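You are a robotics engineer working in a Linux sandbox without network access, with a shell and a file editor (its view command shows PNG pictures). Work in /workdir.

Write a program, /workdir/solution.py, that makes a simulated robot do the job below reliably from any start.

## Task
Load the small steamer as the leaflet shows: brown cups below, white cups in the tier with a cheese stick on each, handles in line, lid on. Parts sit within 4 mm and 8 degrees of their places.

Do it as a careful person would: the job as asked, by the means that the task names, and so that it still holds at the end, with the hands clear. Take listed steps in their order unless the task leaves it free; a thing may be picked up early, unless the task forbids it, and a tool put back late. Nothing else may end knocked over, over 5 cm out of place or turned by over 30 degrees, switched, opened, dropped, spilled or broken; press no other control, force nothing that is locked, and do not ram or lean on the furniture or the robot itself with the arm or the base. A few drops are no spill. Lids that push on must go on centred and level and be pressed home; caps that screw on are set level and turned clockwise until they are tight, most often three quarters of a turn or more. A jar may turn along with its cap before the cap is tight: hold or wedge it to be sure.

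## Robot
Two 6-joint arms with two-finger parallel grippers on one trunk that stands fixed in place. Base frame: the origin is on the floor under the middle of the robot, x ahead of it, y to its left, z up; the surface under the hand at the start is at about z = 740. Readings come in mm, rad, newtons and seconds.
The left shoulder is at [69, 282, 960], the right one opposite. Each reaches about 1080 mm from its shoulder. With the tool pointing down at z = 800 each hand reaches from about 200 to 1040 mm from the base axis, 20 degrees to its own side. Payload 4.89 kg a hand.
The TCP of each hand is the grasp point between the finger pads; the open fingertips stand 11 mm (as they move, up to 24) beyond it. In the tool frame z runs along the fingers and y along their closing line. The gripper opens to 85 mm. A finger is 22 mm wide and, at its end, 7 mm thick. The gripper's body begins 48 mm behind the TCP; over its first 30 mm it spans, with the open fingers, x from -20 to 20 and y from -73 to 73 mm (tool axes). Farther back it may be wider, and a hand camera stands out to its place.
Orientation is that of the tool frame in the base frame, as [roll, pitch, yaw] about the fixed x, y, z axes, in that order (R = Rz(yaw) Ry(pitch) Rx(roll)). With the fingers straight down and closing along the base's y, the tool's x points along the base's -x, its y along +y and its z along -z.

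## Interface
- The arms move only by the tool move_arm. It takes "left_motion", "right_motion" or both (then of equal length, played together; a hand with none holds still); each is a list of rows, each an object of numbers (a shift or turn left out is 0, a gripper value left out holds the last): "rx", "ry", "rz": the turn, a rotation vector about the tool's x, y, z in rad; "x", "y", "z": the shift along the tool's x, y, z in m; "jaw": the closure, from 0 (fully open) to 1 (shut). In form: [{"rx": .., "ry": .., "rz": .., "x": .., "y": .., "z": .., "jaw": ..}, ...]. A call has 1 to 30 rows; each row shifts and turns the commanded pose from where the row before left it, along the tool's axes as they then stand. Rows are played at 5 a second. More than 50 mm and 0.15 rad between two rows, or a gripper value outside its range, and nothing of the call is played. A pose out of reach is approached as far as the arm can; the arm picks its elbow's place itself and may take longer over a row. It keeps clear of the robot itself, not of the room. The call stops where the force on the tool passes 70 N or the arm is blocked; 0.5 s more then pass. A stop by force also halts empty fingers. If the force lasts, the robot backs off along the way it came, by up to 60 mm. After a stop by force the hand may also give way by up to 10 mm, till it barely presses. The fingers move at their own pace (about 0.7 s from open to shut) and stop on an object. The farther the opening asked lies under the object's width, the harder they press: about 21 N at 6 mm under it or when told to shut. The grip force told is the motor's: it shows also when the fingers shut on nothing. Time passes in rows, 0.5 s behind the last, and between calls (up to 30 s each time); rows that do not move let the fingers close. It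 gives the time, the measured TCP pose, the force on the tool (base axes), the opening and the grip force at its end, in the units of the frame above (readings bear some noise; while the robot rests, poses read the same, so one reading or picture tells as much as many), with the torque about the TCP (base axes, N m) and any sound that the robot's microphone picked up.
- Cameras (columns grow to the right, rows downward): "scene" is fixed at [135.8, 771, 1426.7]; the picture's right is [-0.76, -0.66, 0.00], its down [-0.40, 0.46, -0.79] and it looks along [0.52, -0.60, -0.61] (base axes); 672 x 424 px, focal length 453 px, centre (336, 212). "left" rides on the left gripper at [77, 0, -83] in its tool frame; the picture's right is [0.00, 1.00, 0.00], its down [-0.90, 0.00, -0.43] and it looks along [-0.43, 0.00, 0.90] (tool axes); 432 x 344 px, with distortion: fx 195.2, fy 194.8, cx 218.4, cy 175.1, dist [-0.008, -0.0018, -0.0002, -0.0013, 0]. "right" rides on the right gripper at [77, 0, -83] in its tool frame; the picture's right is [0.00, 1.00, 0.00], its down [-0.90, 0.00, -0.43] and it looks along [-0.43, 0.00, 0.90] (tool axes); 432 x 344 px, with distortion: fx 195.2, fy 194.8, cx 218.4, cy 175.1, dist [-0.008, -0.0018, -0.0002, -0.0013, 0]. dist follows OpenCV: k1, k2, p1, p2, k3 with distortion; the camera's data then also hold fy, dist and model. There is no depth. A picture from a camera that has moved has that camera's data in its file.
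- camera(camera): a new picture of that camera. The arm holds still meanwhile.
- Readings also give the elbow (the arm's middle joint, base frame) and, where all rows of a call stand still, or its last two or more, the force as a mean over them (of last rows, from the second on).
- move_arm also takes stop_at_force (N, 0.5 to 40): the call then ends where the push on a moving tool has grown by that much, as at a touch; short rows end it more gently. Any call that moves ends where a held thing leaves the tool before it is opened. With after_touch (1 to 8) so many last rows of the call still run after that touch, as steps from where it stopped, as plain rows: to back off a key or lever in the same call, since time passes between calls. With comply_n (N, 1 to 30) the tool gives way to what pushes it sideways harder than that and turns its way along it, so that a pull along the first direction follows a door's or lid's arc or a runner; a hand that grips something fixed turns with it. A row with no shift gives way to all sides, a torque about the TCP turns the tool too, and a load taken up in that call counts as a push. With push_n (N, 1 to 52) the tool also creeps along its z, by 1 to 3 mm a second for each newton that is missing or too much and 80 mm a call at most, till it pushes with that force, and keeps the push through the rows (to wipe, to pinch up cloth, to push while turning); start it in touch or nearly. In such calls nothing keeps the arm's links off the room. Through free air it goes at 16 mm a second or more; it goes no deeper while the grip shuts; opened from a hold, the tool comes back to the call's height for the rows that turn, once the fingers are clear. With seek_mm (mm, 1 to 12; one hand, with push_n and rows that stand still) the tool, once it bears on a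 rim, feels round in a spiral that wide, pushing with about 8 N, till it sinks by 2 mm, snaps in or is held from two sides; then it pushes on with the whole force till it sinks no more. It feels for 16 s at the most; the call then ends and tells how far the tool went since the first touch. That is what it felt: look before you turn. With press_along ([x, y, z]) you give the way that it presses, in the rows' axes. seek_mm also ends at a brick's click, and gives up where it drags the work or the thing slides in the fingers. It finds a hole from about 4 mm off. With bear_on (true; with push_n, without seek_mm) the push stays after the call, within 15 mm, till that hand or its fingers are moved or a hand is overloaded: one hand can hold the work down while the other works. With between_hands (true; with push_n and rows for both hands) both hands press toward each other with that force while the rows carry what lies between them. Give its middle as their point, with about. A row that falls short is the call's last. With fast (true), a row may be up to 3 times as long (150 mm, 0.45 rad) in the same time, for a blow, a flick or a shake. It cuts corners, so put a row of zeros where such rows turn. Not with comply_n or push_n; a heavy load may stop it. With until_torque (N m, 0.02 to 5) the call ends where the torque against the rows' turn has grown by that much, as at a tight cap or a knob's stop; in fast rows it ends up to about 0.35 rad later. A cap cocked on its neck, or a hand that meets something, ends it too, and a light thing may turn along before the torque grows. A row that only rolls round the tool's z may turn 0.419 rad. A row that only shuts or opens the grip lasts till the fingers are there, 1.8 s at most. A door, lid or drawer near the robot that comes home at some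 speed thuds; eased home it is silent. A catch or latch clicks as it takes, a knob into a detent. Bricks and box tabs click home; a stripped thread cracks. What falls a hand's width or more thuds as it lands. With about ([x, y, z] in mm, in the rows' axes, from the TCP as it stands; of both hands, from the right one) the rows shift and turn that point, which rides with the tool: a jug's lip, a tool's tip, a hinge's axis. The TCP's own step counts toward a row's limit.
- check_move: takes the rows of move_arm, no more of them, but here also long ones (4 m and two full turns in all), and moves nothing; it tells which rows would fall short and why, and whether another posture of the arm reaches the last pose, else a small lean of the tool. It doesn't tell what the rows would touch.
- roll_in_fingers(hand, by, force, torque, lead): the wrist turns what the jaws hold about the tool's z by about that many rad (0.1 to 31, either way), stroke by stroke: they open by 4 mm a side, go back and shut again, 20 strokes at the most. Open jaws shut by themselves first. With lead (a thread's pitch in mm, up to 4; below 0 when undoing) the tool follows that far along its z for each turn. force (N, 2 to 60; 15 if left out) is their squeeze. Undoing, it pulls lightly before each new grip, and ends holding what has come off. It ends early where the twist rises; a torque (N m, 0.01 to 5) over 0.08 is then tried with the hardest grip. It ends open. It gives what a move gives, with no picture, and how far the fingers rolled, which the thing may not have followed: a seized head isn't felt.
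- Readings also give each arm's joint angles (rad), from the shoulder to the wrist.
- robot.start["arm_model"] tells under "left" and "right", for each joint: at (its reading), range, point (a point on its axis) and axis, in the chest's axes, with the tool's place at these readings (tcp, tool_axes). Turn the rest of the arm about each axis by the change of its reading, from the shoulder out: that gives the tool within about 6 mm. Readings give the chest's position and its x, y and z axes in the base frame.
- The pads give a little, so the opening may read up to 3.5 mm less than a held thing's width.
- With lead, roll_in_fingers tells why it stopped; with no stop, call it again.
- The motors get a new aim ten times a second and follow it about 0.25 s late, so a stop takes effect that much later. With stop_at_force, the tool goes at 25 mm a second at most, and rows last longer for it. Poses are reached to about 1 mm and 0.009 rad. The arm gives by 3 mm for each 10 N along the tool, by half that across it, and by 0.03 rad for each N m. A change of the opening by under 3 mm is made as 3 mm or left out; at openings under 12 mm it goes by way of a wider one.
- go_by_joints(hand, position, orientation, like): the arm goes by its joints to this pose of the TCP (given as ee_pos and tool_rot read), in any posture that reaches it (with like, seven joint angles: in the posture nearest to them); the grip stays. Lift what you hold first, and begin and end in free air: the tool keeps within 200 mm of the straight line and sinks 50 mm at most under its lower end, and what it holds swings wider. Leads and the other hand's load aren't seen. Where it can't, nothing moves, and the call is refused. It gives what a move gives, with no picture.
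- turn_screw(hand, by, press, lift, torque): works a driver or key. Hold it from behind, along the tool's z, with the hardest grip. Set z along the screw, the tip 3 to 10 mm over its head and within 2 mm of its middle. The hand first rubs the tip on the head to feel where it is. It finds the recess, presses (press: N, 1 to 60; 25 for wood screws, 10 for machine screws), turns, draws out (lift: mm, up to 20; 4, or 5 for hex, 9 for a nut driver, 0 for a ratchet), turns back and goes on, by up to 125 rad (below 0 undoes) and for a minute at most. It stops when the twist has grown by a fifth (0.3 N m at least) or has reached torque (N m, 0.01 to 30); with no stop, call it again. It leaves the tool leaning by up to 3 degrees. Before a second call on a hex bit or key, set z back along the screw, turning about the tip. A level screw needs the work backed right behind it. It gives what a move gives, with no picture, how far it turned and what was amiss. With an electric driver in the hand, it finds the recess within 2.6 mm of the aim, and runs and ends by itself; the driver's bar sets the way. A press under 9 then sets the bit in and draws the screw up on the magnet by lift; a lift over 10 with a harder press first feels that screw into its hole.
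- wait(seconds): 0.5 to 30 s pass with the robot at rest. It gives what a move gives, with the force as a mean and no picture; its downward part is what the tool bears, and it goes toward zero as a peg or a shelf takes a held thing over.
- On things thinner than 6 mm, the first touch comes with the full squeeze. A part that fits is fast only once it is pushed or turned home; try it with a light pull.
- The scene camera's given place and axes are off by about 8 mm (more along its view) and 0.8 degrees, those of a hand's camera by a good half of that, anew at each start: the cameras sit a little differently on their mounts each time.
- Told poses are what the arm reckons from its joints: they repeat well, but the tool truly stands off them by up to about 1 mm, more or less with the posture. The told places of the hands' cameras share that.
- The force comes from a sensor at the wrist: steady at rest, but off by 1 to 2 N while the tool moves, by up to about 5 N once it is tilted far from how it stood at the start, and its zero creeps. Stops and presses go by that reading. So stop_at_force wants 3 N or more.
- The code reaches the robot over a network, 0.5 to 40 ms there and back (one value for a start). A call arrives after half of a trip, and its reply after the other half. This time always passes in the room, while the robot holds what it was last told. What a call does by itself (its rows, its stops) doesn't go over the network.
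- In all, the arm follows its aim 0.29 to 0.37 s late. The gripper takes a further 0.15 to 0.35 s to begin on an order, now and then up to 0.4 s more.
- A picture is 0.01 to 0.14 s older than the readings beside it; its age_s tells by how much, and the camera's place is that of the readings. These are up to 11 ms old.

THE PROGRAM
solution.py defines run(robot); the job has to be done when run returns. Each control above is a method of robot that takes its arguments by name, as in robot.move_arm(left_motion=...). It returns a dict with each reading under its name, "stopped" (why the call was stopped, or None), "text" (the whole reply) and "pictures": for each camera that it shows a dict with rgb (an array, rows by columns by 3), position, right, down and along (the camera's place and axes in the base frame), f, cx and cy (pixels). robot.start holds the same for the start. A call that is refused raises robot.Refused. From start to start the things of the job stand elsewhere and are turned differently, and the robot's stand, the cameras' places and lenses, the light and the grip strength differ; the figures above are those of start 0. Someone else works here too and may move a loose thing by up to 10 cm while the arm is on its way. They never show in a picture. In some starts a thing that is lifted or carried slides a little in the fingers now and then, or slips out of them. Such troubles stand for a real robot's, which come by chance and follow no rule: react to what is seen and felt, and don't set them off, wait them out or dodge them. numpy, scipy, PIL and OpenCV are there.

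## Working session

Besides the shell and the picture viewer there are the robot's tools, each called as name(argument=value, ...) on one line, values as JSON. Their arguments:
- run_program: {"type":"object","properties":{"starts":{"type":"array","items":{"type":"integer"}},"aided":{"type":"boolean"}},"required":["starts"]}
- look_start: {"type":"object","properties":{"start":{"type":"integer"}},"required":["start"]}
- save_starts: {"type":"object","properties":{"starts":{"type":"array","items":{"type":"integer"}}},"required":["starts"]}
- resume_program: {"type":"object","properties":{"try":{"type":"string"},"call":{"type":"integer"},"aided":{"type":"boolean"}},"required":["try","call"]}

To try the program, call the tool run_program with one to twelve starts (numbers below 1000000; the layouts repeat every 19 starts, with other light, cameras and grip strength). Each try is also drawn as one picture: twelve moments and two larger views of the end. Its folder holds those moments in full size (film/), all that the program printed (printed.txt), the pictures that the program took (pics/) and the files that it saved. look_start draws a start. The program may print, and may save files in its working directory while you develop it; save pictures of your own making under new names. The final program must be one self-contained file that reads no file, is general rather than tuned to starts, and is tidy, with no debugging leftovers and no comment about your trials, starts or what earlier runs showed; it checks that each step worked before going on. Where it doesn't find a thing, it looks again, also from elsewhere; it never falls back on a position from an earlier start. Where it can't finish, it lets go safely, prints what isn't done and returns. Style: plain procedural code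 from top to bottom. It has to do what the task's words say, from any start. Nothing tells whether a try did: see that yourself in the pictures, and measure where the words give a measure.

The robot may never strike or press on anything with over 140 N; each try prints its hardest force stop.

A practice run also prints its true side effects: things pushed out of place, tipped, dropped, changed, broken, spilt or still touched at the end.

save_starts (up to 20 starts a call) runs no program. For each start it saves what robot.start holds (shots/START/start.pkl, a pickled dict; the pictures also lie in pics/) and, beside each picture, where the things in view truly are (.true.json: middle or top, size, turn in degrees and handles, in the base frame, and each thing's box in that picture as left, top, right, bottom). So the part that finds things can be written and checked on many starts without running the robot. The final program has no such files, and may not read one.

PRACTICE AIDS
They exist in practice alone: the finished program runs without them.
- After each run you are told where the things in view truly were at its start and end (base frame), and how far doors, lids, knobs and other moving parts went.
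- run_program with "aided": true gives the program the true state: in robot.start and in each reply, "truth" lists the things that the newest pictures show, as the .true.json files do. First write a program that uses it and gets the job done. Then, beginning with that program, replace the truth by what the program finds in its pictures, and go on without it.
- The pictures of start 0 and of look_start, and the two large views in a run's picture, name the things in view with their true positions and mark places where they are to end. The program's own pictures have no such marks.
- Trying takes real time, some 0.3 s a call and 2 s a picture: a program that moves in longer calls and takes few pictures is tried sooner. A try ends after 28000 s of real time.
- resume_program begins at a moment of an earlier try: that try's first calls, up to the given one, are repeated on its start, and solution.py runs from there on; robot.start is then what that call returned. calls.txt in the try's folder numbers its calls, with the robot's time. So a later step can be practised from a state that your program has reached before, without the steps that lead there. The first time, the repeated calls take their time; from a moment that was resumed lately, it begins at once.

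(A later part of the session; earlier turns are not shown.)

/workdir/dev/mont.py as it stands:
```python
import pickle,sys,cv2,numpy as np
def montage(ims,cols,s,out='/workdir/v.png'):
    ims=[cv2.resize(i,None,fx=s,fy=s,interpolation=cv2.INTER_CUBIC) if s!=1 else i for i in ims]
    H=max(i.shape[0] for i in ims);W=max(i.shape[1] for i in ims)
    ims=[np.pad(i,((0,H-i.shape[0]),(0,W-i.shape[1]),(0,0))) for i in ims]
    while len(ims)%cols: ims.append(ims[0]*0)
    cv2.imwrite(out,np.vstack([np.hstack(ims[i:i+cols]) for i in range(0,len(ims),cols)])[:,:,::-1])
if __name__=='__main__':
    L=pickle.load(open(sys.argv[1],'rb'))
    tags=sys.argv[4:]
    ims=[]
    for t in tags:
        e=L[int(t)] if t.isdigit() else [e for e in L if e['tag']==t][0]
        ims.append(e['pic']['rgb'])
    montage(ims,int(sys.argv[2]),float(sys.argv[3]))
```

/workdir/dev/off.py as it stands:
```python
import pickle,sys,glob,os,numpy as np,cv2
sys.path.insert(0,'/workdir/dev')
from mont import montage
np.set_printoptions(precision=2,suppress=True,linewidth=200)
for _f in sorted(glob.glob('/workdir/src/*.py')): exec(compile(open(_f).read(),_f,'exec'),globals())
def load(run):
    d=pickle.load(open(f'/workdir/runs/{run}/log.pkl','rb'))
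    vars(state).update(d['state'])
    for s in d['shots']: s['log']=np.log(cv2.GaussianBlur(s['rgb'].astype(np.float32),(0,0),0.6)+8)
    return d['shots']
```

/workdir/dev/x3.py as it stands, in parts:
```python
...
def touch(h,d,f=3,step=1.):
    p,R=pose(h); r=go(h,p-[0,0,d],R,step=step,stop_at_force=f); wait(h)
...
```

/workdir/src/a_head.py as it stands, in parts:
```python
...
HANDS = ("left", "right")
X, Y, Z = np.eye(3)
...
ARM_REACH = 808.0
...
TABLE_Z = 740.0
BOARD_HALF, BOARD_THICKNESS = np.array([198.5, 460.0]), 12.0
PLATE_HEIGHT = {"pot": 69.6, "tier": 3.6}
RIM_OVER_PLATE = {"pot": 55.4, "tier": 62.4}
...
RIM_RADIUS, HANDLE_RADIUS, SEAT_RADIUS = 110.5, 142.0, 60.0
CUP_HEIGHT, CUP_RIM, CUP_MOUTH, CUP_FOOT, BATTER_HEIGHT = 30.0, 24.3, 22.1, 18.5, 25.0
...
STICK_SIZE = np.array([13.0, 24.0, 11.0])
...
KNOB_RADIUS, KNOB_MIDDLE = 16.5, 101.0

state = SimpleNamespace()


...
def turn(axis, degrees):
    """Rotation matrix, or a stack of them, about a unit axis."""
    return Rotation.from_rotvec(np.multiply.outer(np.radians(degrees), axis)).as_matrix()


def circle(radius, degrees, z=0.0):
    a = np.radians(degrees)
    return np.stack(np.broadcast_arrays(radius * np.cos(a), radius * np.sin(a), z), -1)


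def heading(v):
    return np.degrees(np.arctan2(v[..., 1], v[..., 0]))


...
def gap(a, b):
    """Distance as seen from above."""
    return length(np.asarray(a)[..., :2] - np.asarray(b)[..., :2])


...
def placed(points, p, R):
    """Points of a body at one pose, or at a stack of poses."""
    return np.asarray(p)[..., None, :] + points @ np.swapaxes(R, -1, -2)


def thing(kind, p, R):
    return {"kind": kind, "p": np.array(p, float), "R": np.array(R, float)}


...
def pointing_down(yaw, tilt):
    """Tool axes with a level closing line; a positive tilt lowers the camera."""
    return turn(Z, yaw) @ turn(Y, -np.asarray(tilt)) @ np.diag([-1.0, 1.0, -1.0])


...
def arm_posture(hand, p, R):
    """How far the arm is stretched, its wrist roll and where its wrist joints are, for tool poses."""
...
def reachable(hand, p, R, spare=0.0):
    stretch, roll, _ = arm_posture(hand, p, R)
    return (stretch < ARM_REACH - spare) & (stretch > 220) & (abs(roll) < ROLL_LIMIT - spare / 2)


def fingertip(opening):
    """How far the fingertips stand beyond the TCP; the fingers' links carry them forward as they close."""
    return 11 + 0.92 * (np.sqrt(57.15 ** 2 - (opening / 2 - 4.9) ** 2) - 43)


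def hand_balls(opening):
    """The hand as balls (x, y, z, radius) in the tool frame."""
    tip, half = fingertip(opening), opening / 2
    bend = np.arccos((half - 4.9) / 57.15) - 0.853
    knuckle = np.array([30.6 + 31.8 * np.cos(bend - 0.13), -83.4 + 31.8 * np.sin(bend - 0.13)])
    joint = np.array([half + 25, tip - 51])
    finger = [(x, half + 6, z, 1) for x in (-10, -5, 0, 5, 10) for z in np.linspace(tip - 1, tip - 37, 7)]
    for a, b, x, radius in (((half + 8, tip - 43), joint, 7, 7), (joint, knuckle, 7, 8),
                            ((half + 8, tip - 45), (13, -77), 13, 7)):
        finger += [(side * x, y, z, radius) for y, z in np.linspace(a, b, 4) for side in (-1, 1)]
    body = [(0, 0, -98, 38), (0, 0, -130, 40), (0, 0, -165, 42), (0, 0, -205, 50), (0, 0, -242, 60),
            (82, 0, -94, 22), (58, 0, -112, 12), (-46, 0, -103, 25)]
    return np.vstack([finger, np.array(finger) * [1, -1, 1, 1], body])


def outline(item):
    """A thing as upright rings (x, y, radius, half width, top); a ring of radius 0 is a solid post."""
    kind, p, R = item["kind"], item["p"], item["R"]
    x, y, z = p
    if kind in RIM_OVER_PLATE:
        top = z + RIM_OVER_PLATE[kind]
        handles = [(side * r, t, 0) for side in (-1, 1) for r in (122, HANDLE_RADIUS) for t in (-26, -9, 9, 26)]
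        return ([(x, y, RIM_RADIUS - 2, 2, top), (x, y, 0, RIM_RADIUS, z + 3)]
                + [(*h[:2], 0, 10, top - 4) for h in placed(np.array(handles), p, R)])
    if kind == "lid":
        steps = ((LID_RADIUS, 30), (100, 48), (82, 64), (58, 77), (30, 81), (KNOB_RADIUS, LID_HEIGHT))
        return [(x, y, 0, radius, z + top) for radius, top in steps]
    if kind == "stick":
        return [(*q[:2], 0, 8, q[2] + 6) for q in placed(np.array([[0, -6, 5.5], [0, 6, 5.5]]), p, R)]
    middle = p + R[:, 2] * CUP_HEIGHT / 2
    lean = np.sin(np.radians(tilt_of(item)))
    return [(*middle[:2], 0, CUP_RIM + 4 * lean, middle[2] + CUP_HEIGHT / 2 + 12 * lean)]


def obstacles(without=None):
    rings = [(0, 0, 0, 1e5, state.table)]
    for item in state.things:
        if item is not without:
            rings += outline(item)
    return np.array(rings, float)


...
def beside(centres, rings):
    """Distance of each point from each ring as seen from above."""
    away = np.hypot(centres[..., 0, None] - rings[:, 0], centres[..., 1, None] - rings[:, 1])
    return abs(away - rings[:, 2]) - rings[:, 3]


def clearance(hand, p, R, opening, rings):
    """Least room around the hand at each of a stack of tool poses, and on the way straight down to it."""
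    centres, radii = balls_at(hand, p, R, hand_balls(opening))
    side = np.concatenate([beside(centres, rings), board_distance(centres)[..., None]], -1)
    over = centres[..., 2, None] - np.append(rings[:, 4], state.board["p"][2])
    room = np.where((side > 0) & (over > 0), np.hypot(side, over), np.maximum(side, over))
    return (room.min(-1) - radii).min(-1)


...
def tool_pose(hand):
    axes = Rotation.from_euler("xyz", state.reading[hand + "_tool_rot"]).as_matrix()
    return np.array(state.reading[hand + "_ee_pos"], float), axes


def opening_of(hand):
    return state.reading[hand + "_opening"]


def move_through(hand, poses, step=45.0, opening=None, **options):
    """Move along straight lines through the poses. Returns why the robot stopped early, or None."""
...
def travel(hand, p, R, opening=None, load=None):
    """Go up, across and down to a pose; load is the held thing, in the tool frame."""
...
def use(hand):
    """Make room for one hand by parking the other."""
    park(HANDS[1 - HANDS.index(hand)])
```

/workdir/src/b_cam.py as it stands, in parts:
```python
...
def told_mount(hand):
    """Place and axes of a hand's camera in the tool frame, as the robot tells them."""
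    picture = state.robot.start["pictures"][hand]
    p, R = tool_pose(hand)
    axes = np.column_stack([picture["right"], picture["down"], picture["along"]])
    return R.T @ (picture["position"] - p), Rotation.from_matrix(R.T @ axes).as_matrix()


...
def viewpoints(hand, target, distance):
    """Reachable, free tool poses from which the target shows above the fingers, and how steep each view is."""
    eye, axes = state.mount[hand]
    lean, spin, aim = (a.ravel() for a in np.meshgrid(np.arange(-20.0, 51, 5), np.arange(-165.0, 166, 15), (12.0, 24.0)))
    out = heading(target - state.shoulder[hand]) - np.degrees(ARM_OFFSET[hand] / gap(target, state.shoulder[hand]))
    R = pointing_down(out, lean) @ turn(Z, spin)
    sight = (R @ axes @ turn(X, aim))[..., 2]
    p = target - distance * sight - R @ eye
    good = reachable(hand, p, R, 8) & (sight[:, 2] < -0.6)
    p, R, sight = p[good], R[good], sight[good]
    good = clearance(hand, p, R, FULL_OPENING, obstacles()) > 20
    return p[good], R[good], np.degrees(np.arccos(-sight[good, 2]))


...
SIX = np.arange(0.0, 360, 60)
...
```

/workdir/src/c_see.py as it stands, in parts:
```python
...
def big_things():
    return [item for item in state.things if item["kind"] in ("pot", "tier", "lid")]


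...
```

View /workdir/v.png

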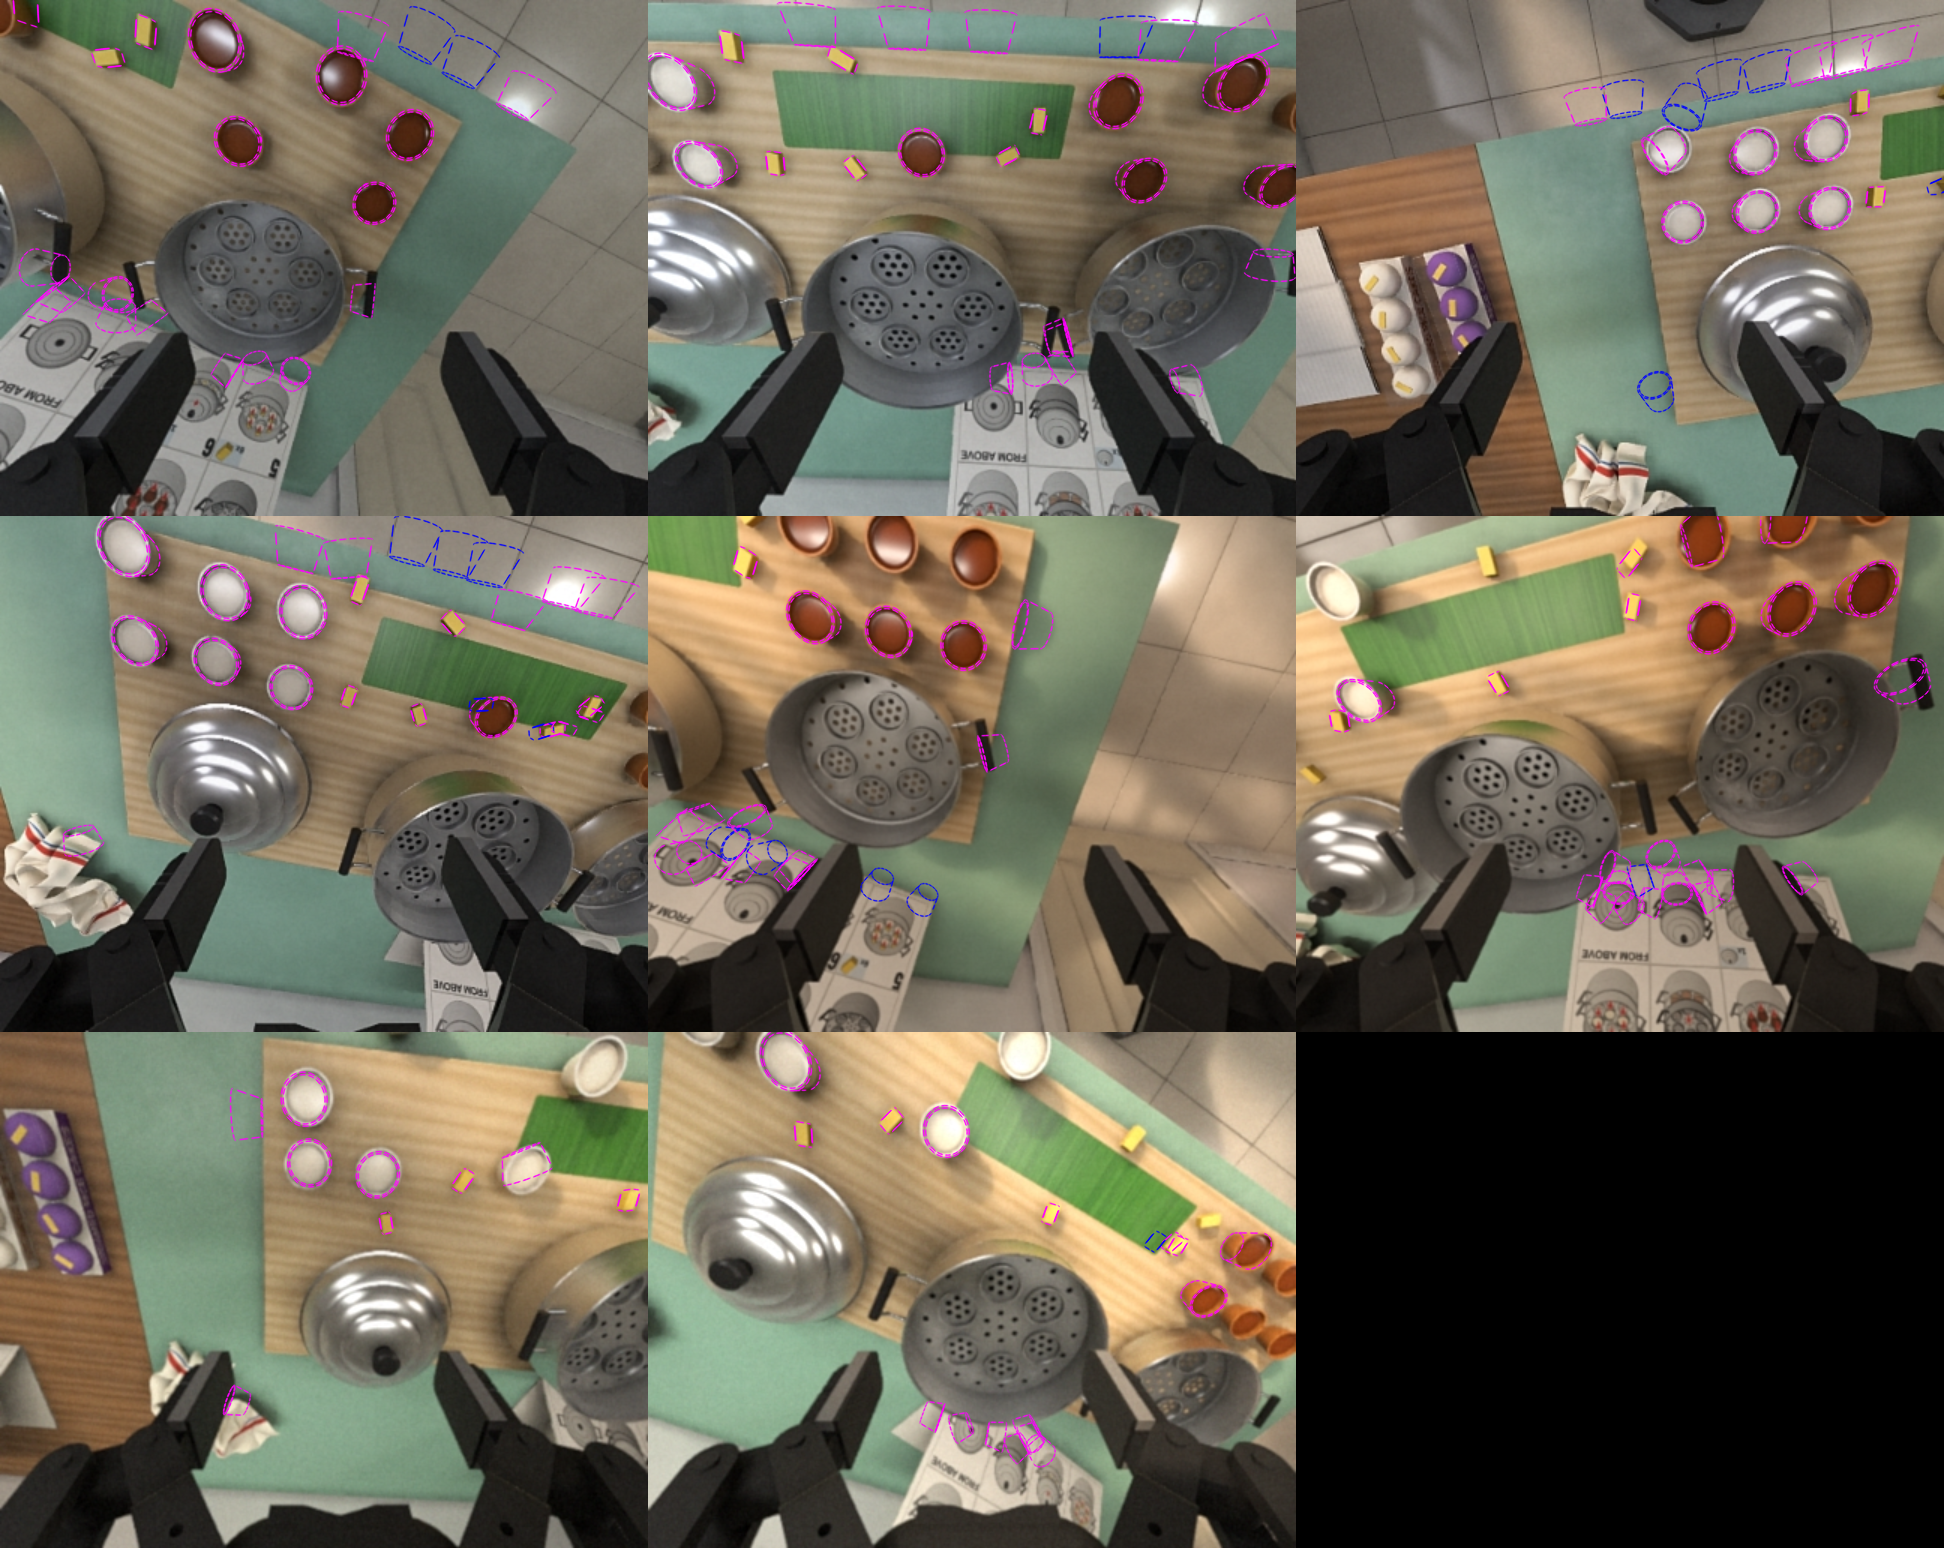

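```bash
cd /workdir && python - <<'E'
s=open('src/a_head.py').read()
s=s.replace('''    """Least room around the hand at each of a stack of tool poses, and on the way straight down to it."""''','''    """Room between the hand and each ring, and the board, at a stack of tool poses and on the way down to them."""''')
s=s.replace('''    return (room.min(-1) - radii).min(-1)''','''    return (room - radii[:, None]).min(-2)''')
s=s.replace('''def obstacles(without=None):
    rings = [(0, 0, 0, 1e5, state.table)]
    for item in state.things:
        if item is not without:
            rings += outline(item)
    return np.array(rings, float)
''','''def obstacles(without=()):
    rings = [(0, 0, 0, 1e5, state.table)]
    for item in state.things:
        if not any(item is other for other in without):
            rings += outline(item)
    return np.array(rings, float)
''')
open('src/a_head.py','w').write(s)
s=open('src/b_cam.py').read()
s=s.replace("obstacles()) > 20","obstacles()).min(-1) > 20")
open('src/b_cam.py','w').write(s)
E
cat > src/d_plan.py <<'E'

# ---------------------------------------------------------------- choosing grasps

def hold(kind, point, R, on_pad, width, handicap):
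    """A way to hold a thing: its pose in the tool frame, when the tool has the axes R in the thing's frame.

    The thing's point lies at on_pad, measured from the middle of the fingertips.
    """
    p = np.asarray(on_pad) + fingertip(width) * Z - R.T @ point
    return dict(thing(kind, p, R.T), width=width, handicap=handicap)


def holds(kind):
    ways = []
    for tilt in np.arange(-50.0, 51, 5):
        R, handicap = pointing_down(0, tilt), (tilt / 100) ** 2 + 0.1 * max(tilt / 40, 0) ** 2
        sine, cosine = np.sin(np.radians(tilt)), np.cos(np.radians(tilt))
        if kind == "lid":
            ways.append(hold(kind, KNOB_MIDDLE * Z, R, -11 * Z, 2 * KNOB_RADIUS, handicap))
        elif kind == "stick":
            for yaw, width, low, extra in ((90, STICK_SIZE[0], 2.2, 0), (0, STICK_SIZE[1], 6.2, 0.6)):
                corner = -11 * np.sign(tilt) * min(abs(tilt) / 30, 0.75)
                point = (low + 11 * abs(sine) - abs(corner * sine)) * Z
                ways.append(hold(kind, point, pointing_down(yaw, tilt), -corner * X, width, handicap + extra))
        elif kind == "tier":
            for angle in (40, 65, 90, 115, 140) if abs(tilt) in (0, 15, 30) else ():
                point = circle(RIM_RADIUS - 1.8, angle, RIM_OVER_PLATE["tier"])
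                ways += [hold(kind, point, pointing_down(angle + side, tilt), -31 * Z, 4.0, handicap) for side in (-90, 90)]
        else:
            ways += [hold(kind, CUP_HEIGHT * Z, R, -depth * Z, 2 * CUP_RIM, handicap + extra)
                     for depth, extra in ((13, 0), (9, 0.1))]
    return ways


def tool_for(load, p, R):
    """Tool pose that puts a load, given in the tool frame, at a pose or at a stack of poses."""
    tool_R = R @ load["R"].T
    return p - tool_R @ load["p"], tool_R


def best_pose(hand, load, target, opening, without):
    """Of the tool poses that have the load at the target, alike by its symmetry, the one with the most room.

    Returns a cost, which is infinite if there is no such pose, and the target turned to suit.
    """
    spins = (0.0, 180.0) if load["kind"] in ("stick", "tier") else np.arange(0.0, 360, 7.5)
    frames = target["R"] @ turn(Z, spins)
    p, R = tool_for(load, target["p"], frames)
    hover = p + HOVER[load["kind"]] * Z
    good = reachable(hand, p, R, 6) & reachable(hand, hover, R, 6) & (R[:, 2, 2] < -0.55)
    if not good.any():
        return np.inf, None
    frames, p, R, hover = frames[good], p[good], R[good], hover[good]
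    rings = obstacles(without)
    room = clearance(hand, p, R, opening, rings[beside(target["p"], rings) < 300])
    stretch, roll, _ = arm_posture(hand, hover, R)
    cost = np.exp(-room / 3).sum(-1) + np.exp((stretch - ARM_REACH) / 8) + 0.03 * (roll / 180) ** 2 + R[:, 2, 1] ** 2
    cost[room.min(-1) < 1] = np.inf
    return cost.min(), thing(target["kind"], target["p"], frames[np.argmin(cost)])


def pick_pose(hand, load, item):
    return best_pose(hand, load, item, load["width"] + 2 * PLAY[item["kind"]][0 if is_loose(item) else 1],
                     [item, *under(item)])


def put_pose(hand, load, goal, item=None):
    return best_pose(hand, load, goal, load["width"] + 2 * PLAY[goal["kind"]][1], [item, *under(goal)])


def is_loose(item):
    return not any(other is not item and other["kind"] != "lid" and gap(other["p"], item["p"]) < RIM_RADIUS
                   and other["p"][2] < item["p"][2] + 5 for other in big_things())


def under(item):
    """The cup that a stick lies on, if any, as a list."""
    return [cup for cup in state.things if item["kind"] == "stick" and cup["kind"] == "white cup"
            and gap(cup["p"], item["p"]) < CUP_MOUTH]


def plan(items, goal):
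    """The hand, the item and the hold that get one of the items to the goal best, or None."""
    best, ways = (np.inf, None), holds(goal["kind"])
    for hand in HANDS:
        for item in items:
            for load in ways:
                cost = load["handicap"] + put_pose(hand, load, goal, item)[0]
                if cost < best[0]:
                    cost += pick_pose(hand, load, item)[0]
                if cost < best[0]:
                    best = (cost, (hand, item, load))
    return best
E
python - <<'E'
s=open('/workdir/src/a_head.py').read()
s=s.replace('''state = SimpleNamespace()
''','''# How high the hand waits over a thing, and the room beside each finger when taking it and when letting it go.
HOVER = {"brown cup": 80.0, "white cup": 85.0, "stick": 60.0, "tier": 45.0, "lid": 35.0}
PLAY = {"brown cup": (9, 3.5), "white cup": (9, 3.5), "stick": (7, 3), "tier": (11, 8), "lid": (14, 10)}

state = SimpleNamespace()
''')
open('/workdir/src/a_head.py','w').write(s)
E
cat > t10.py <<'E'
exec(open('/workdir/dev/off.py').read())
import json,time
def layout(s):
    T=json.load(open(f'shots/{s}/pics/000_scene.true.json'))['things']
    for h in HANDS:
        for t in json.load(open(f'shots/{s}/pics/000_{h}.true.json'))['things']:
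            if not any(t['centre']==u['centre'] for u in T): T.append(t)
    d=pickle.load(open(f'shots/{s}/start.pkl','rb'))
    state.shoulder={h:np.add(d['arm_model'][h]['point'][0],d['chest position']) for h in HANDS}
    state.table=740.;state.things=[]
    for t in T:
        k={'small steamer pot':'pot','small steamer tier':'tier','small steamer lid':'lid','brown batter cup':'brown cup','white batter cup':'white cup','cheese stick':'stick'}[t['name']]
        state.things.append(thing(k,[*t['centre'][:2],752+PLATE_HEIGHT.get(k,0)],turn(Z,t['yaw'])))
    tier=state.things[1]
    state.board=thing('board',[tier['p'][0]-69,tier['p'][1]-315,752],np.eye(3))
def tl(load): 
    R=load['R'].T; return round(float(np.degrees(np.arccos(-R[2,2]))*np.sign(-R[2,0]+1e-9)))
for s in map(int,sys.argv[1:]):
    layout(s); pot,tier,lid=state.things[:3]; out=[]; t0=time.time()
    def do(items,goal):
        c,pl=plan(items,goal)
        out.append('%s%s %.2f'%(pl[0][0],tl(pl[2]),c)+('A' if pl[2]['width']==24 else '') if pl else 'NONE')
    def seats(v): return sorted(placed(circle(60,SIX),v['p'],v['R']),key=lambda p:-min(gap(p,state.shoulder[h]) for h in HANDS))
    for k in ('brown cup','white cup','stick'):
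        items=[i for i in state.things if i['kind']==k]
        if k=='white cup':
            g=thing('tier',pot['p']+49*Z,pot['R']); do([tier],g); tier.update(g);out.append('|')
        v=pot if k=='brown cup' else tier
        for p in seats(v):
            g=thing(k,p+(25*Z if k=='stick' else 0),turn(Z,heading(p-v['p']))); do(items[:2],g); state.things.append(g)
        out.append('|')
        state.things=[i for i in state.things if not any(i is j for j in items)]
    do([lid],thing('lid',[*pot['p'][:2],923],np.eye(3)))
    print(s,pot['p'][:2],' '.join(out),round(time.time()-t0))
E
(python t10.py 0 2 3 5 9 & python t10.py 15 17 4 6 12; wait)
```

```text
15 [876. 128.] l15 0.08 l-25 0.21 l10 0.37 l0 0.10 l-5 0.08 l0 0.23 | l0 0.00 | l20 0.09 l-30 0.29 l-30 0.64 l0 0.29 l0 0.21 l-5 1.06 | l-20 0.77A l-20 0.49 l15 0.46 l5 0.43 l5 0.42 l-5 0.42 | r-40 0.20 8
17 [876. -72.] r20 0.10 l-40 0.34 r10 0.46 r0 0.17 r0 0.11 r0 0.23 | l0 0.03 | r-25 0.12 l-40 0.42 r-40 0.78 r5 0.46 r0 0.33 r-5 1.07 | r-25 0.79A r-25 0.55 r-20 0.50 r10 0.44 r5 0.43 r5 0.43 | r20 0.07 8/workdir/t10.py:17: RuntimeWarning: invalid value encountered in arccos
  R=load['R'].T; return round(float(np.degrees(np.arccos(-R[2,2]))*np.sign(-R[2,0]+1e-9)))
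Traceback (most recent call last):
  File "/workdir/t10.py", line 27, in <module>
    g=thing('tier',pot['p']+49*Z,pot['R']); do([tier],g); tier.update(g);out.append('|')
                                            ~~^^^^^^^^^^
  File "/workdir/t10.py", line 22, in do
    out.append('%s%s %.2f'%(pl[0][0],tl(pl[2]),c)+('A' if pl[2]['width']==24 else '') if pl else 'NONE')
                                     ~~^^^^^^^
  File "/workdir/t10.py", line 17, in tl
    R=load['R'].T; return round(float(np.degrees(np.arccos(-R[2,2]))*np.sign(-R[2,0]+1e-9)))
                          ~~~~~^^^^^^^^^^^^^^^^^^^^^^^^^^^^^^^^^^^^^^^^^^^^^^^^^^^^^^^^^^^^^
ValueError: cannot convert float NaN to integer
/workdir/t10.py:17: RuntimeWarning: invalid value encountered in arccos
  R=load['R'].T; return round(float(np.degrees(np.arccos(-R[2,2]))*np.sign(-R[2,0]+1e-9)))
Traceback (most recent call last):
  File "/workdir/t10.py", line 27, in <module>
    g=thing('tier',pot['p']+49*Z,pot['R']); do([tier],g); tier.update(g);out.append('|')
                                            ~~^^^^^^^^^^
  File "/workdir/t10.py", line 22, in do
    out.append('%s%s %.2f'%(pl[0][0],tl(pl[2]),c)+('A' if pl[2]['width']==24 else '') if pl else 'NONE')
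                                     ~~^^^^^^^
  File "/workdir/t10.py", line 17, in tl
    R=load['R'].T; return round(float(np.degrees(np.arccos(-R[2,2]))*np.sign(-R[2,0]+1e-9)))
                          ~~~~~^^^^^^^^^^^^^^^^^^^^^^^^^^^^^^^^^^^^^^^^^^^^^^^^^^^^^^^^^^^^^
ValueError: cannot convert float NaN to integer
```

```bash
cd /workdir && sed -i 's/np.arccos(-R\[2,2\])/np.arccos(min(1,-R[2,2]))/' t10.py && (python t10.py 0 2 3 5 9 > o1 & python t10.py 4 6 12 1 8 > o2; wait); cat o1 o2
```

```text
0 [776.  78.] l5 0.02 l5 0.07 l-10 0.07 l-10 0.07 l-10 0.06 l0 0.23 | l0 0.00 | l5 0.02 l10 0.13 l-10 0.13 l-10 0.12 l-10 0.12 l-5 1.05 | r-20 0.55 l-25 0.54 l-25 0.56 l-25 0.56 r-20 0.54 l-25 0.53 | r15 0.04 15
2 [873. -62.] r20 0.11 l-40 0.31 l-15 0.45 r0 0.17 r0 0.12 r0 0.24 | l0 0.02 | r-25 0.12 l-40 0.36 r-40 0.74 r5 0.44 r5 0.34 r-5 1.08 | r-25 0.80A r-25 0.54 r20 0.50 r10 0.44 r10 0.43 r5 0.43 | r20 0.07 8
3 [865. -72.] r20 0.09 r-25 0.17 r5 0.30 r5 0.23 r-5 0.08 r0 0.27 | l0 0.01 | r20 0.11 r-30 0.23 l-40 0.78 l10 0.60 r0 0.21 r0 1.15 | r-25 0.78A l-25 0.54 r10 0.44 r10 0.43 r5 0.43 r5 0.43 | r15 0.05 9
5 [747. -11.] r5 0.02 l-10 0.07 r-10 0.07 l-10 0.06 r-10 0.06 l0 0.23 | l0 0.00 | r5 0.03 r10 0.13 r-10 0.13 l-10 0.12 r-10 0.12 r-5 1.05 | r10 0.44 l5 0.42 r5 0.42 r5 0.42 l5 0.43 l5 0.42 | r5 0.00 18
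9 [926.  78.] l-30 0.18 l-40 0.95 l20 0.69 l-15 0.46 l10 0.24 l5 0.36 | l0 0.01 | l-35 0.20 l-45 1.31 NONE NONE l10 0.76 l5 1.49 | l-35 0.87A l-35 0.84 l-25 0.60 l15 0.48 l15 0.47 l-20 0.59 | r-40 0.24 5
4 [871.  78.] l-20 0.09 l-30 0.29 l10 0.40 l0 0.13 l0 0.09 l0 0.23 | l0 0.00 | l-25 0.12 r-40 0.38 l-40 0.73 l5 0.40 l0 0.25 l-5 1.07 | l-25 0.78A l-20 0.53 l15 0.48 l10 0.45 l5 0.44 l-5 0.44 | r-30 0.15 9
6 [876. -22.] r25 0.14 l-35 0.24 l10 0.31 r5 0.24 l5 0.16 r0 0.27 | l0 0.01 | r-30 0.15 l-35 0.30 l10 1.23 r10 0.70 l5 0.38 r0 1.22 | l-30 0.65 r-25 0.58 l15 0.46 r10 0.45 r10 0.44 l15 0.46 | r20 0.09 8
12 [822. -64.] r10 0.05 r-15 0.11 r-10 0.13 r-5 0.07 r-5 0.07 r0 0.23 | l0 0.01 | r15 0.06 r-25 0.18 r-20 0.24 r-5 0.16 r-5 0.15 r-5 1.06 | l-25 0.53 r10 0.45 r10 0.44 r5 0.43 r5 0.43 r-5 0.43 | r10 0.02 12
1 [876.  78.] l20 0.10 l-30 0.33 l10 0.43 l0 0.15 l0 0.10 l0 0.23 | l0 0.00 | l-25 0.12 r-45 0.41 l-40 0.76 l5 0.43 l0 0.30 l-5 1.07 | l25 0.80A l-25 0.54 l15 0.49 l10 0.44 l10 0.44 l10 0.44 | r-30 0.15 8
8 [776.  78.] l5 0.02 l5 0.08 l-10 0.07 l-10 0.07 l-10 0.07 l0 0.23 | l0 0.00 | l5 0.02 l10 0.13 l-10 0.13 l-10 0.12 l-10 0.12 l-5 1.05 | r15 0.46 l5 0.42 r5 0.43 l-5 0.42 l-5 0.42 r5 0.42 | r15 0.04 15
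```

```bash
cd /workdir && cat > dev/x5.py <<'E'

def run(robot):
    state.robot, state.reading = robot, robot.start
    state.shoulder = {h: np.add(robot.start["arm_model"][h]["point"][0], robot.start["chest position"]) for h in HANDS}
    state.mount = {h: told_mount(h) for h in HANDS}
    state.table = TABLE_Z
    state.board = thing("board", [710, 78, TABLE_Z + BOARD_THICKNESS], np.eye(3))
    pot = thing("pot", [776, 78, 821.6], turn(Z, -90))
    state.things = [pot]
    hand = "left"; use(hand)
    out = []
    tests = [(55, 0, 0, d) for d in (4, 10, 14, 18, 22, 26, 29)] + [(55, t, 0, d) for t in (-35, 35) for d in (10, 15, 20, 26)] + [(55, t, s, d) for t, s, d in ((0, 35, 12), (0, 35, 18), (0, -35, 18), (-35, 35, 14), (-35, -35, 14), (35, 35, 14), (35, -35, 14), (-45, 60, 10), (-45, -60, 10))]
    for opening, tilt, skew, d in tests:
        R = pointing_down(0 + skew, tilt)
        edge = pot["p"] + circle(107, 60 + 30 * 0 + 0) * 0 + np.array([0, -107, 55.4])
        # the wall on the right side; fingertips d inside it
        side = R[:, 1] * np.sign(-R[1, 1])
        tipmid = edge - side * (opening / 2) + np.array([0, d, 0])
        p = tipmid - R[:, 2] * fingertip(opening)
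        if tilt: p[:2] += R[:2, 2] * 0
        travel(hand, p + 25 * Z, R, opening) if not out else move_through(hand, [(p + 25 * Z, R)], 30, opening)
        low = 44 if tilt == 0 else 42
        why = move_through(hand, [(p - low * Z, R)], 1.5, stop_at_force=3)
        q, Q = tool_pose(hand)
        out.append((opening_of(hand), q, Q, why, state.reading[hand + "_ft_force"]))
        print(opening, tilt, skew, d, "tips under rim", round(p[2] - q[2], 1), bool(why), state.reading[hand + "_ft_force"], round(float(clearance(hand, q[None], Q[None], opening_of(hand), obstacles()).min()), 1))
        move_through(hand, [(p + 25 * Z, R)], 30)
    import pickle; pickle.dump(out, open("touch.pkl", "wb"))
E
cat src/a_head.py src/b_cam.py dev/x5.py > solution.py
```

```text
(no output)
```

run_program(starts=[0], aided=true)

```text
start 0: the program ran to its end; ended at 253 s after 89 calls; force stops 0; side effects: small pot is still touched; picture: runs/007_start0/film.png
truly, at the start (base frame, mm): small steamer pot middle [776.0, 78.0, 814.0], turned -90.0 degrees; small steamer tier middle [779.0, 393.0, 785.0], turned -68.0 degrees; small steamer lid middle [779.0, -227.0, 806.0], turned -90.0 degrees; brown batter cup middle [551.0, 323.0, 767.0], turned -90.0 degrees; white batter cup middle [554.0, -128.0, 767.0], turned -50.0 degrees; cheese stick middle [553.0, 200.0, 757.0], turned -11.0 degrees; brown batter cup middle [531.0, 422.0, 767.0], turned -95.0 degrees; white batter cup middle [516.0, -242.0, 767.0], turned 36.0 degrees; cheese stick middle [618.0, 147.0, 757.0], turned -2.0 degrees; brown batter cup middle [515.0, 507.0, 767.0], turned -131.0 degrees; white batter cup middle [522.0, -331.0, 767.0], turned -92.0 degrees; cheese stick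 middle [533.0, 112.0, 757.0], turned -27.0 degrees; brown batter cup middle [629.0, 323.0, 767.0], turned -90.0 degrees; white batter cup middle [627.0, -107.0, 767.0], turned 85.0 degrees; cheese stick middle [515.0, 198.0, 757.0], turned -102.0 degrees; brown batter cup middle [629.0, 403.0, 767.0], turned -90.0 degrees
truly, at the end (base frame, mm): small steamer pot middle [776.0, 78.0, 814.0], turned -90.0 degrees; small steamer tier middle [779.0, 393.0, 785.0], turned -68.0 degrees; small steamer lid middle [779.0, -227.0, 806.0], turned -90.0 degrees; brown batter cup middle [551.0, 323.0, 767.0], turned -90.0 degrees; white batter cup middle [554.0, -128.0, 767.0], turned -50.0 degrees; cheese stick middle [553.0, 200.0, 757.0], turned -11.0 degrees; brown batter cup middle [531.0, 422.0, 767.0], turned -95.0 degrees; white batter cup middle [516.0, -242.0, 767.0], turned 36.0 degrees; cheese stick middle [618.0, 147.0, 757.0], turned -3.0 degrees; brown batter cup middle [515.0, 507.0, 767.0], turned -131.0 degrees; white batter cup middle [522.0, -331.0, 767.0], turned -92.0 degrees; cheese stick middle [533.0, 112.0, 757.0], turned -27.0 degrees; brown batter cup middle [629.0, 323.0, 767.0], turned -90.0 degrees; white batter cup middle [627.0, -107.0, 767.0], turned 85.0 degrees; cheese stick middle [515.0, 198.0, 757.0], turned -102.0 degrees; brown batter cup middle [629.0, 403.0, 767.0], turned -90.0 degrees
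55 0 0 4 tips under rim -0.1 True [0.6, 0.3, 0.5] 0.2
55 0 0 10 tips under rim 5.7 True [0.5, 0.2, 0.7] 1.2
55 0 0 14 tips under rim 36.0 True [0.7, 1.0, 0.0] 1.9
55 0 0 18 tips under rim 39.8 True [0.5, 1.0, 0.6] -0.1
55 0 0 22 tips under rim 42.3 False [-0.4, 0.6, 3.0] -0.3
55 0 0 26 tips under rim 43.7 True [0.2, 1.5, 1.3] -0.8
55 0 0 29 tips under rim 45.0 False [0.2, 0.5, 0.3] -1.3
55 -35 0 10 tips under rim 28.2 False [0.6, 0.2, 1.6] 6.1
55 -35 0 15 tips under rim 34.2 False [1.2, 0.2, 2.2] 0.5
55 -35 0 20 tips under rim 35.5 True [0.6, 0.6, 2.0] -0.6
55 -35 0 26 tips under rim 40.3 False [0.8, 0.3, 2.5] 1.8
55 35 0 10 tips under rim 0.8 True [0.7, 1.2, -2.4] 1.7
55 35 0 15 tips under rim 18.8 True [0.3, 1.4, -2.7] 3.9
55 35 0 20 tips under rim 27.8 True [-0.1, 1.0, -2.7] -2.5
55 35 0 26 tips under rim 30.3 True [0.3, 1.3, -2.6] -1.5
55 0 35 12 tips under rim 3.6 True [0.0, 1.0, 0.6] -0.5
55 0 35 18 tips under rim 39.4 True [-0.1, 1.0, 0.0] -0.6
55 0 -35 18 tips under rim 39.0 True [0.2, 0.8, 0.5] -0.5
55 -35 35 14 tips under rim 30.9 True [1.1, -0.2, 1.9] -0.3
55 -35 -35 14 tips under rim 15.8 False [1.0, 0.1, 2.1] 9.5
55 35 35 14 tips under rim 1.2 True [0.2, 2.1, -1.6] 1.0
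55 35 -35 14 tips under rim 32.5 True [0.4, 0.9, -2.6] -2.6
55 -45 60 10 tips under rim 42.7 False [1.2, -1.0, 0.2] 2.4
55 -45 -60 10 tips under rim 4.0 True [1.1, -0.4, 1.7] -0.0
```

```bash
cd /workdir && cat > t11.py <<'E'
exec(open('/workdir/dev/off.py').read())
load('006_start9')
D=pickle.load(open('runs/007_start0/touch.pkl','rb'))
c=np.array([776,78,877.])
def balls(opening,a):
    tip, half = fingertip(opening), opening / 2
    bend = np.arccos((half - 4.9) / 57.15) - 0.853
    knuckle = np.array([30.6 + 31.8 * np.cos(bend - 0.13), -83.4 + 31.8 * np.sin(bend - 0.13)])
    joint = np.array([half + 25, tip - 51])
    finger = [(x, half + 6+a[1]*(tip-z)/37, z, 1) for x in np.linspace(-10,10,9) for z in np.linspace(tip - 1, tip - 37, 19)]
    for A, b, x, radius in (((half + 8, tip - a[2]), joint, a[3], a[4]), (joint, knuckle, a[3], a[4]),
                            ((half + 8, tip - 45), (13, -77), a[5], a[6])):
        finger += [(side * x, y, z, radius) for y, z in np.linspace(A, b, 9) for side in (-1,0, 1)]
    return np.vstack([finger, np.array(finger) * [1, -1, 1, 1]])
def cl(a,which=False):
    o=[];w=[]
    for op,p,R,why,f in D:
        B=balls(op,a);P=placed(B[:,:3],p,R)
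        side=abs(gap(P,c)-(110.5+a[0])/2)-(110.5-a[0])/2;over=P[:,2]-877
        room=np.where((side>0)&(over>0),np.hypot(side,over),np.maximum(side,over))-B[:,3]
        o.append(room.min());w.append(B[room.argmin()])
    return (np.array(o),np.array(w)) if which else np.array(o)
T=np.array([bool(d[3]) for d in D])
a0=np.array([106.5,0,43,7,7,13,7.])
def res(a):
    o=cl(a); return np.append(np.where(T,o+.2,np.minimum(o,0)),(a-a0)*.1)
f=least_squares(res,a0,diff_step=None,x_scale=1.);print(f.x)
o,w=cl(f.x,1)
for t,a,b,d in zip(T,cl(a0),o,w):print(t,round(a,1),round(b,1),d)
E
python t11.py; grep -n "stop\|force" runs/007_start0/calls.txt | head -5
```

```text
[106.82   6.94  45.28   5.99   7.67  12.48   5.47]
True 0.2 0.2 [-10.   -33.89  18.65   1.  ]
True 1.2 0.6 [-10.   -34.64  14.65   1.  ]
True 1.7 -0.1 [-10.   -40.27 -15.35   1.  ]
True -0.1 0.7 [  5.99 -42.08 -27.77   7.67]
False -0.4 -0.1 [  5.99 -46.52 -29.28   7.67]
True -0.4 -0.7 [ -5.99 -50.58 -30.63   7.67]
False -0.3 -0.8 [ -5.99 -52.7  -31.35   7.67]
False 6.0 6.6 [ -5.99 -46.33 -29.2    7.67]
False 1.2 1.3 [ -5.99 -50.58 -30.63   7.67]
True 0.4 0.3 [ -5.99 -52.7  -31.35   7.67]
False 2.8 2.6 [ -5.99 -52.7  -31.35   7.67]
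True 1.7 0.5 [ 10.   -35.39  10.65   1.  ]
True 3.9 -0.5 [ 10.   -39.14  -9.35   1.  ]
True -2.5 -0.4 [  5.99 -39.95 -27.06   7.67]
True -2.0 -1.1 [  5.99 -44.2  -28.49   7.67]
True -0.5 -0.7 [ 10.   -34.26  16.65   1.  ]
True -0.6 0.1 [ 10.   -40.64 -17.35   1.  ]
True -0.5 -0.5 [-10.   -40.64 -17.35   1.  ]
True 0.7 0.6 [ -5.99 -52.7  -31.35   7.67]
False 9.5 9.6 [ 10.   -33.89  18.65   1.  ]
True 0.4 -0.4 [ 10.   -35.39  10.65   1.  ]
True 0.2 0.1 [  5.99 -52.7  -31.35   7.67]
False 2.5 2.7 [ 10.   -33.89  18.65   1.  ]
True -1.0 -0.9 [  2.5  -33.89  18.65   1.  ]
```

```bash
cd /workdir && python - <<'E'
s=open('src/a_head.py').read()
old=s[s.index("    finger = [(x, half + 6, z, 1)"):s.index("    body = [(0, 0, -98")]
new='''    finger = [(x, half + 6 + 0.18 * back, tip - back, 1) for x in (-10, -5, 0, 5, 10) for back in range(1, 38, 6)]
    for a, b, x, radius in (((half + 8, tip - 45), joint, 6, 7.5), (joint, knuckle, 6, 7.5),
                            ((half + 8, tip - 45), (13, -77), 12.5, 6)):
        finger += [(side * x, y, z, radius) for y, z in np.linspace(a, b, 5) for side in (-1, 1)]
'''
s=s.replace(old,new).replace("(x, y, RIM_RADIUS - 2, 2, top)","(x, y, RIM_RADIUS - 1.8, 1.8, top)")
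s=s.replace('"brown cup": (9, 3.5), "white cup": (9, 3.5)','"brown cup": (9, 3), "white cup": (9, 3)')
open('src/a_head.py','w').write(s)
s=open('src/d_plan.py').read()
s=s.replace('''            ways += [hold(kind, CUP_HEIGHT * Z, R, -depth * Z, 2 * CUP_RIM, handicap + extra)
                     for depth, extra in ((13, 0), (9, 0.1))]
    return ways''','''            for depth, aside, extra in ((13, 0, 0), (9.5, 0, 0.15), (9, 5, 0.3), (7, 0, 0.5), (6.5, 5.5, 0.6)):
                on_pad = aside * np.sign(tilt) * X - depth * Z
                ways.append(hold(kind, CUP_HEIGHT * Z, R, on_pad, 2 * CUP_RIM, handicap + extra))
    return sorted(ways, key=lambda way: way["handicap"])''')
s=s.replace('''            for load in ways:
                cost = load["handicap"] + put_pose(hand, load, goal, item)[0]
''','''            for load in ways:
                cost = load["handicap"]
                if cost < best[0]:
                    cost += put_pose(hand, load, goal, item)[0]
''')
open('src/d_plan.py','w').write(s)
s=open('t10.py').read()
s=s.replace("""out.append('%s%s %.2f'%(pl[0][0],tl(pl[2]),c)+""","""
        if pl:
            f=put_pose(pl[0],pl[2],goal,pl[1])[1];p,R=tool_for(pl[2],f['p'],f['R']); rm=clearance(pl[0],p[None],R[None],pl[2]['width']+2*PLAY[goal['kind']][1],obstacles([pl[1],*under(goal)])).min()
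        out.append('%s%s/%.0f/%.1f'%(pl[0][0],tl(pl[2]),fingertip(pl[2]['width'])-placed(30*Z[None],pl[2]['p'],pl[2]['R'])[0,2],rm)+""")
open('t10.py','w').write(s)
E
python - <<'E'
exec(open('/workdir/dev/off.py').read())
print(pointing_down(0,30))
for w in holds('stick'):
    if w['width']<20:
        R=w['R'].T;p=-R@w['p']; c=placed(np.array([[x,0,fingertip(13)] for x in (-11,11)]),p,R); print(round(np.degrees(np.arccos(min(1,-R[2,2])))),c[:,1:].ravel())
E
(python t10.py 0 2 3 9 > o1 & python t10.py 4 6 15 17 > o2; wait); cat o1 o2
```

```text
[[-0.87  0.    0.5 ]
 [ 0.    1.    0.  ]
 [-0.5   0.   -0.87]]
0 [ 11.    2.2 -11.    2.2]
5 [  9.13   2.2  -12.78   4.12]
5 [12.78  4.12 -9.13  2.2 ]
10 [  7.22   2.2  -14.44   6.02]
10 [14.44  6.02 -7.22  2.2 ]
15 [  5.31   2.2  -15.94   7.89]
15 [15.94  7.89 -5.31  2.2 ]
20 [  3.45   2.2  -17.23   9.72]
25 [  2.49   2.2  -17.45  11.5 ]
20 [17.23  9.72 -3.45  2.2 ]
30 [  2.38   2.2  -16.67  13.2 ]
25 [17.45 11.5  -2.49  2.2 ]
35 [  2.25   2.2  -15.77  14.82]
30 [16.67 13.2  -2.38  2.2 ]
40 [  2.11   2.2  -14.75  16.34]
35 [15.77 14.82 -2.25  2.2 ]
45 [  1.94   2.2  -13.61  17.76]
50 [  1.77   2.2  -12.37  19.05]
40 [14.75 16.34 -2.11  2.2 ]
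45 [13.61 17.76 -1.94  2.2 ]
50 [12.37 19.05 -1.77  2.2 ]
0 [776.  78.] l5/13/14.3 l5/13/10.9 l-10/13/12.3 l-10/13/12.3 l-5/13/10.9 l0/10/6.2 | l0/-1/28.6 | l5/13/14.3 l-15/13/9.9 l-15/13/9.9 l-15/13/9.9 l-15/13/9.9 l-10/9/5.4 | r-20/25/10.8 l-25/24/9.4 r-20/25/10.8 l20/25/10.8 r-20/25/10.8 l-25/24/9.4 | r15/-58/108.2 9
2 [873. -62.] r20/13/12.3 l-40/13/11.1 l-15/10/6.3 r5/13/7.6 r0/13/9.3 r0/10/6.2 | l0/-1/28.6 | r-25/13/11.9 l-45/13/8.6 r-40/9/5.3 r5/13/5.3 r5/13/5.3 r-5/9/5.2 | l-35/21/5.3 r-25/24/9.4 r20/25/10.8 r10/26/12.4 r10/26/12.4 r5/27/12.7 | r20/-56/107.4 10
3 [865. -72.] r20/13/12.3 r-25/13/10.5 r10/10/6.5 r5/13/7.6 r-5/13/10.9 r0/10/6.2 | l0/-1/28.6 | r20/13/12.3 r-30/13/9.3 l-50/9/6.5 l10/10/4.5 r0/13/7.7 r-5/9/5.2 | r-25/21/15.9A l-25/24/9.4 r10/26/12.4 r10/26/12.4 r5/27/12.7 r5/27/12.7 | r15/-58/108.0 12
9 [926.  78.] l-30/13/11.5 l-40/9/2.9 l20/9/3.5 l-15/10/6.3 l10/13/5.7 l5/9/5.5 | l0/-1/28.6 | l-35/13/11.3 l-45/9/2.8 l-45/7/1.2 l15/7/3.1 l10/10/4.5 l10/6/2.4 | l-35/18/15.1A l-35/21/5.3 l-25/24/9.4 l15/25/11.7 l15/25/11.7 l-25/24/9.4 | r-40/-43/106.0 8
4 [871.  78.] l-20/13/12.3 r-40/13/11.1 r15/10/6.3 l0/13/9.3 l0/13/9.3 l0/10/6.2 | l0/-1/28.6 | l-25/13/11.9 r-45/13/8.6 l-40/9/5.3 l5/13/5.3 l0/13/7.7 l-5/9/5.2 | r-35/21/5.3 l-25/24/9.4 l15/25/11.7 l10/26/12.4 l5/27/12.7 l-5/27/12.7 | r-30/-50/106.5 9
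6 [876. -22.] r25/13/11.9 l-35/13/11.3 l10/13/5.7 r5/13/7.6 l5/13/7.6 r5/9/6.3 | l0/-1/28.6 | r-30/13/11.5 l-40/13/11.1 l15/9/3.2 r10/10/4.5 l5/13/5.3 r5/6/3.3 | l-30/23/7.5 r-25/24/9.4 l15/25/11.7 r10/26/12.4 r10/26/12.4 l15/25/11.7 | r20/-56/107.4 10
15 [876. 128.] l15/13/12.9 l-25/13/10.5 l10/10/5.5 l0/13/9.3 l-5/13/10.9 l0/10/6.2 | l0/-1/28.6 | l20/13/12.3 l-35/13/8.1 l-35/9/6.4 l0/13/7.7 l0/13/7.7 l-5/9/5.2 | l-20/21/15.8A l-20/25/10.8 l15/25/11.7 l5/27/12.7 l5/27/12.7 l-5/27/12.7 | r-40/-43/105.8 7
17 [876. -72.] r20/13/12.3 l-40/13/11.1 l-15/10/6.3 r5/13/7.6 r0/13/9.3 r0/10/6.2 | l0/-1/28.6 | r-25/13/11.9 l-45/13/8.6 r-35/9/3.1 r5/13/5.3 r5/13/5.3 r-5/9/5.2 | l-35/21/5.3 r-25/24/9.4 r-20/25/10.8 r10/26/12.4 r10/26/12.4 r5/27/12.7 | r20/-56/107.4 10
```

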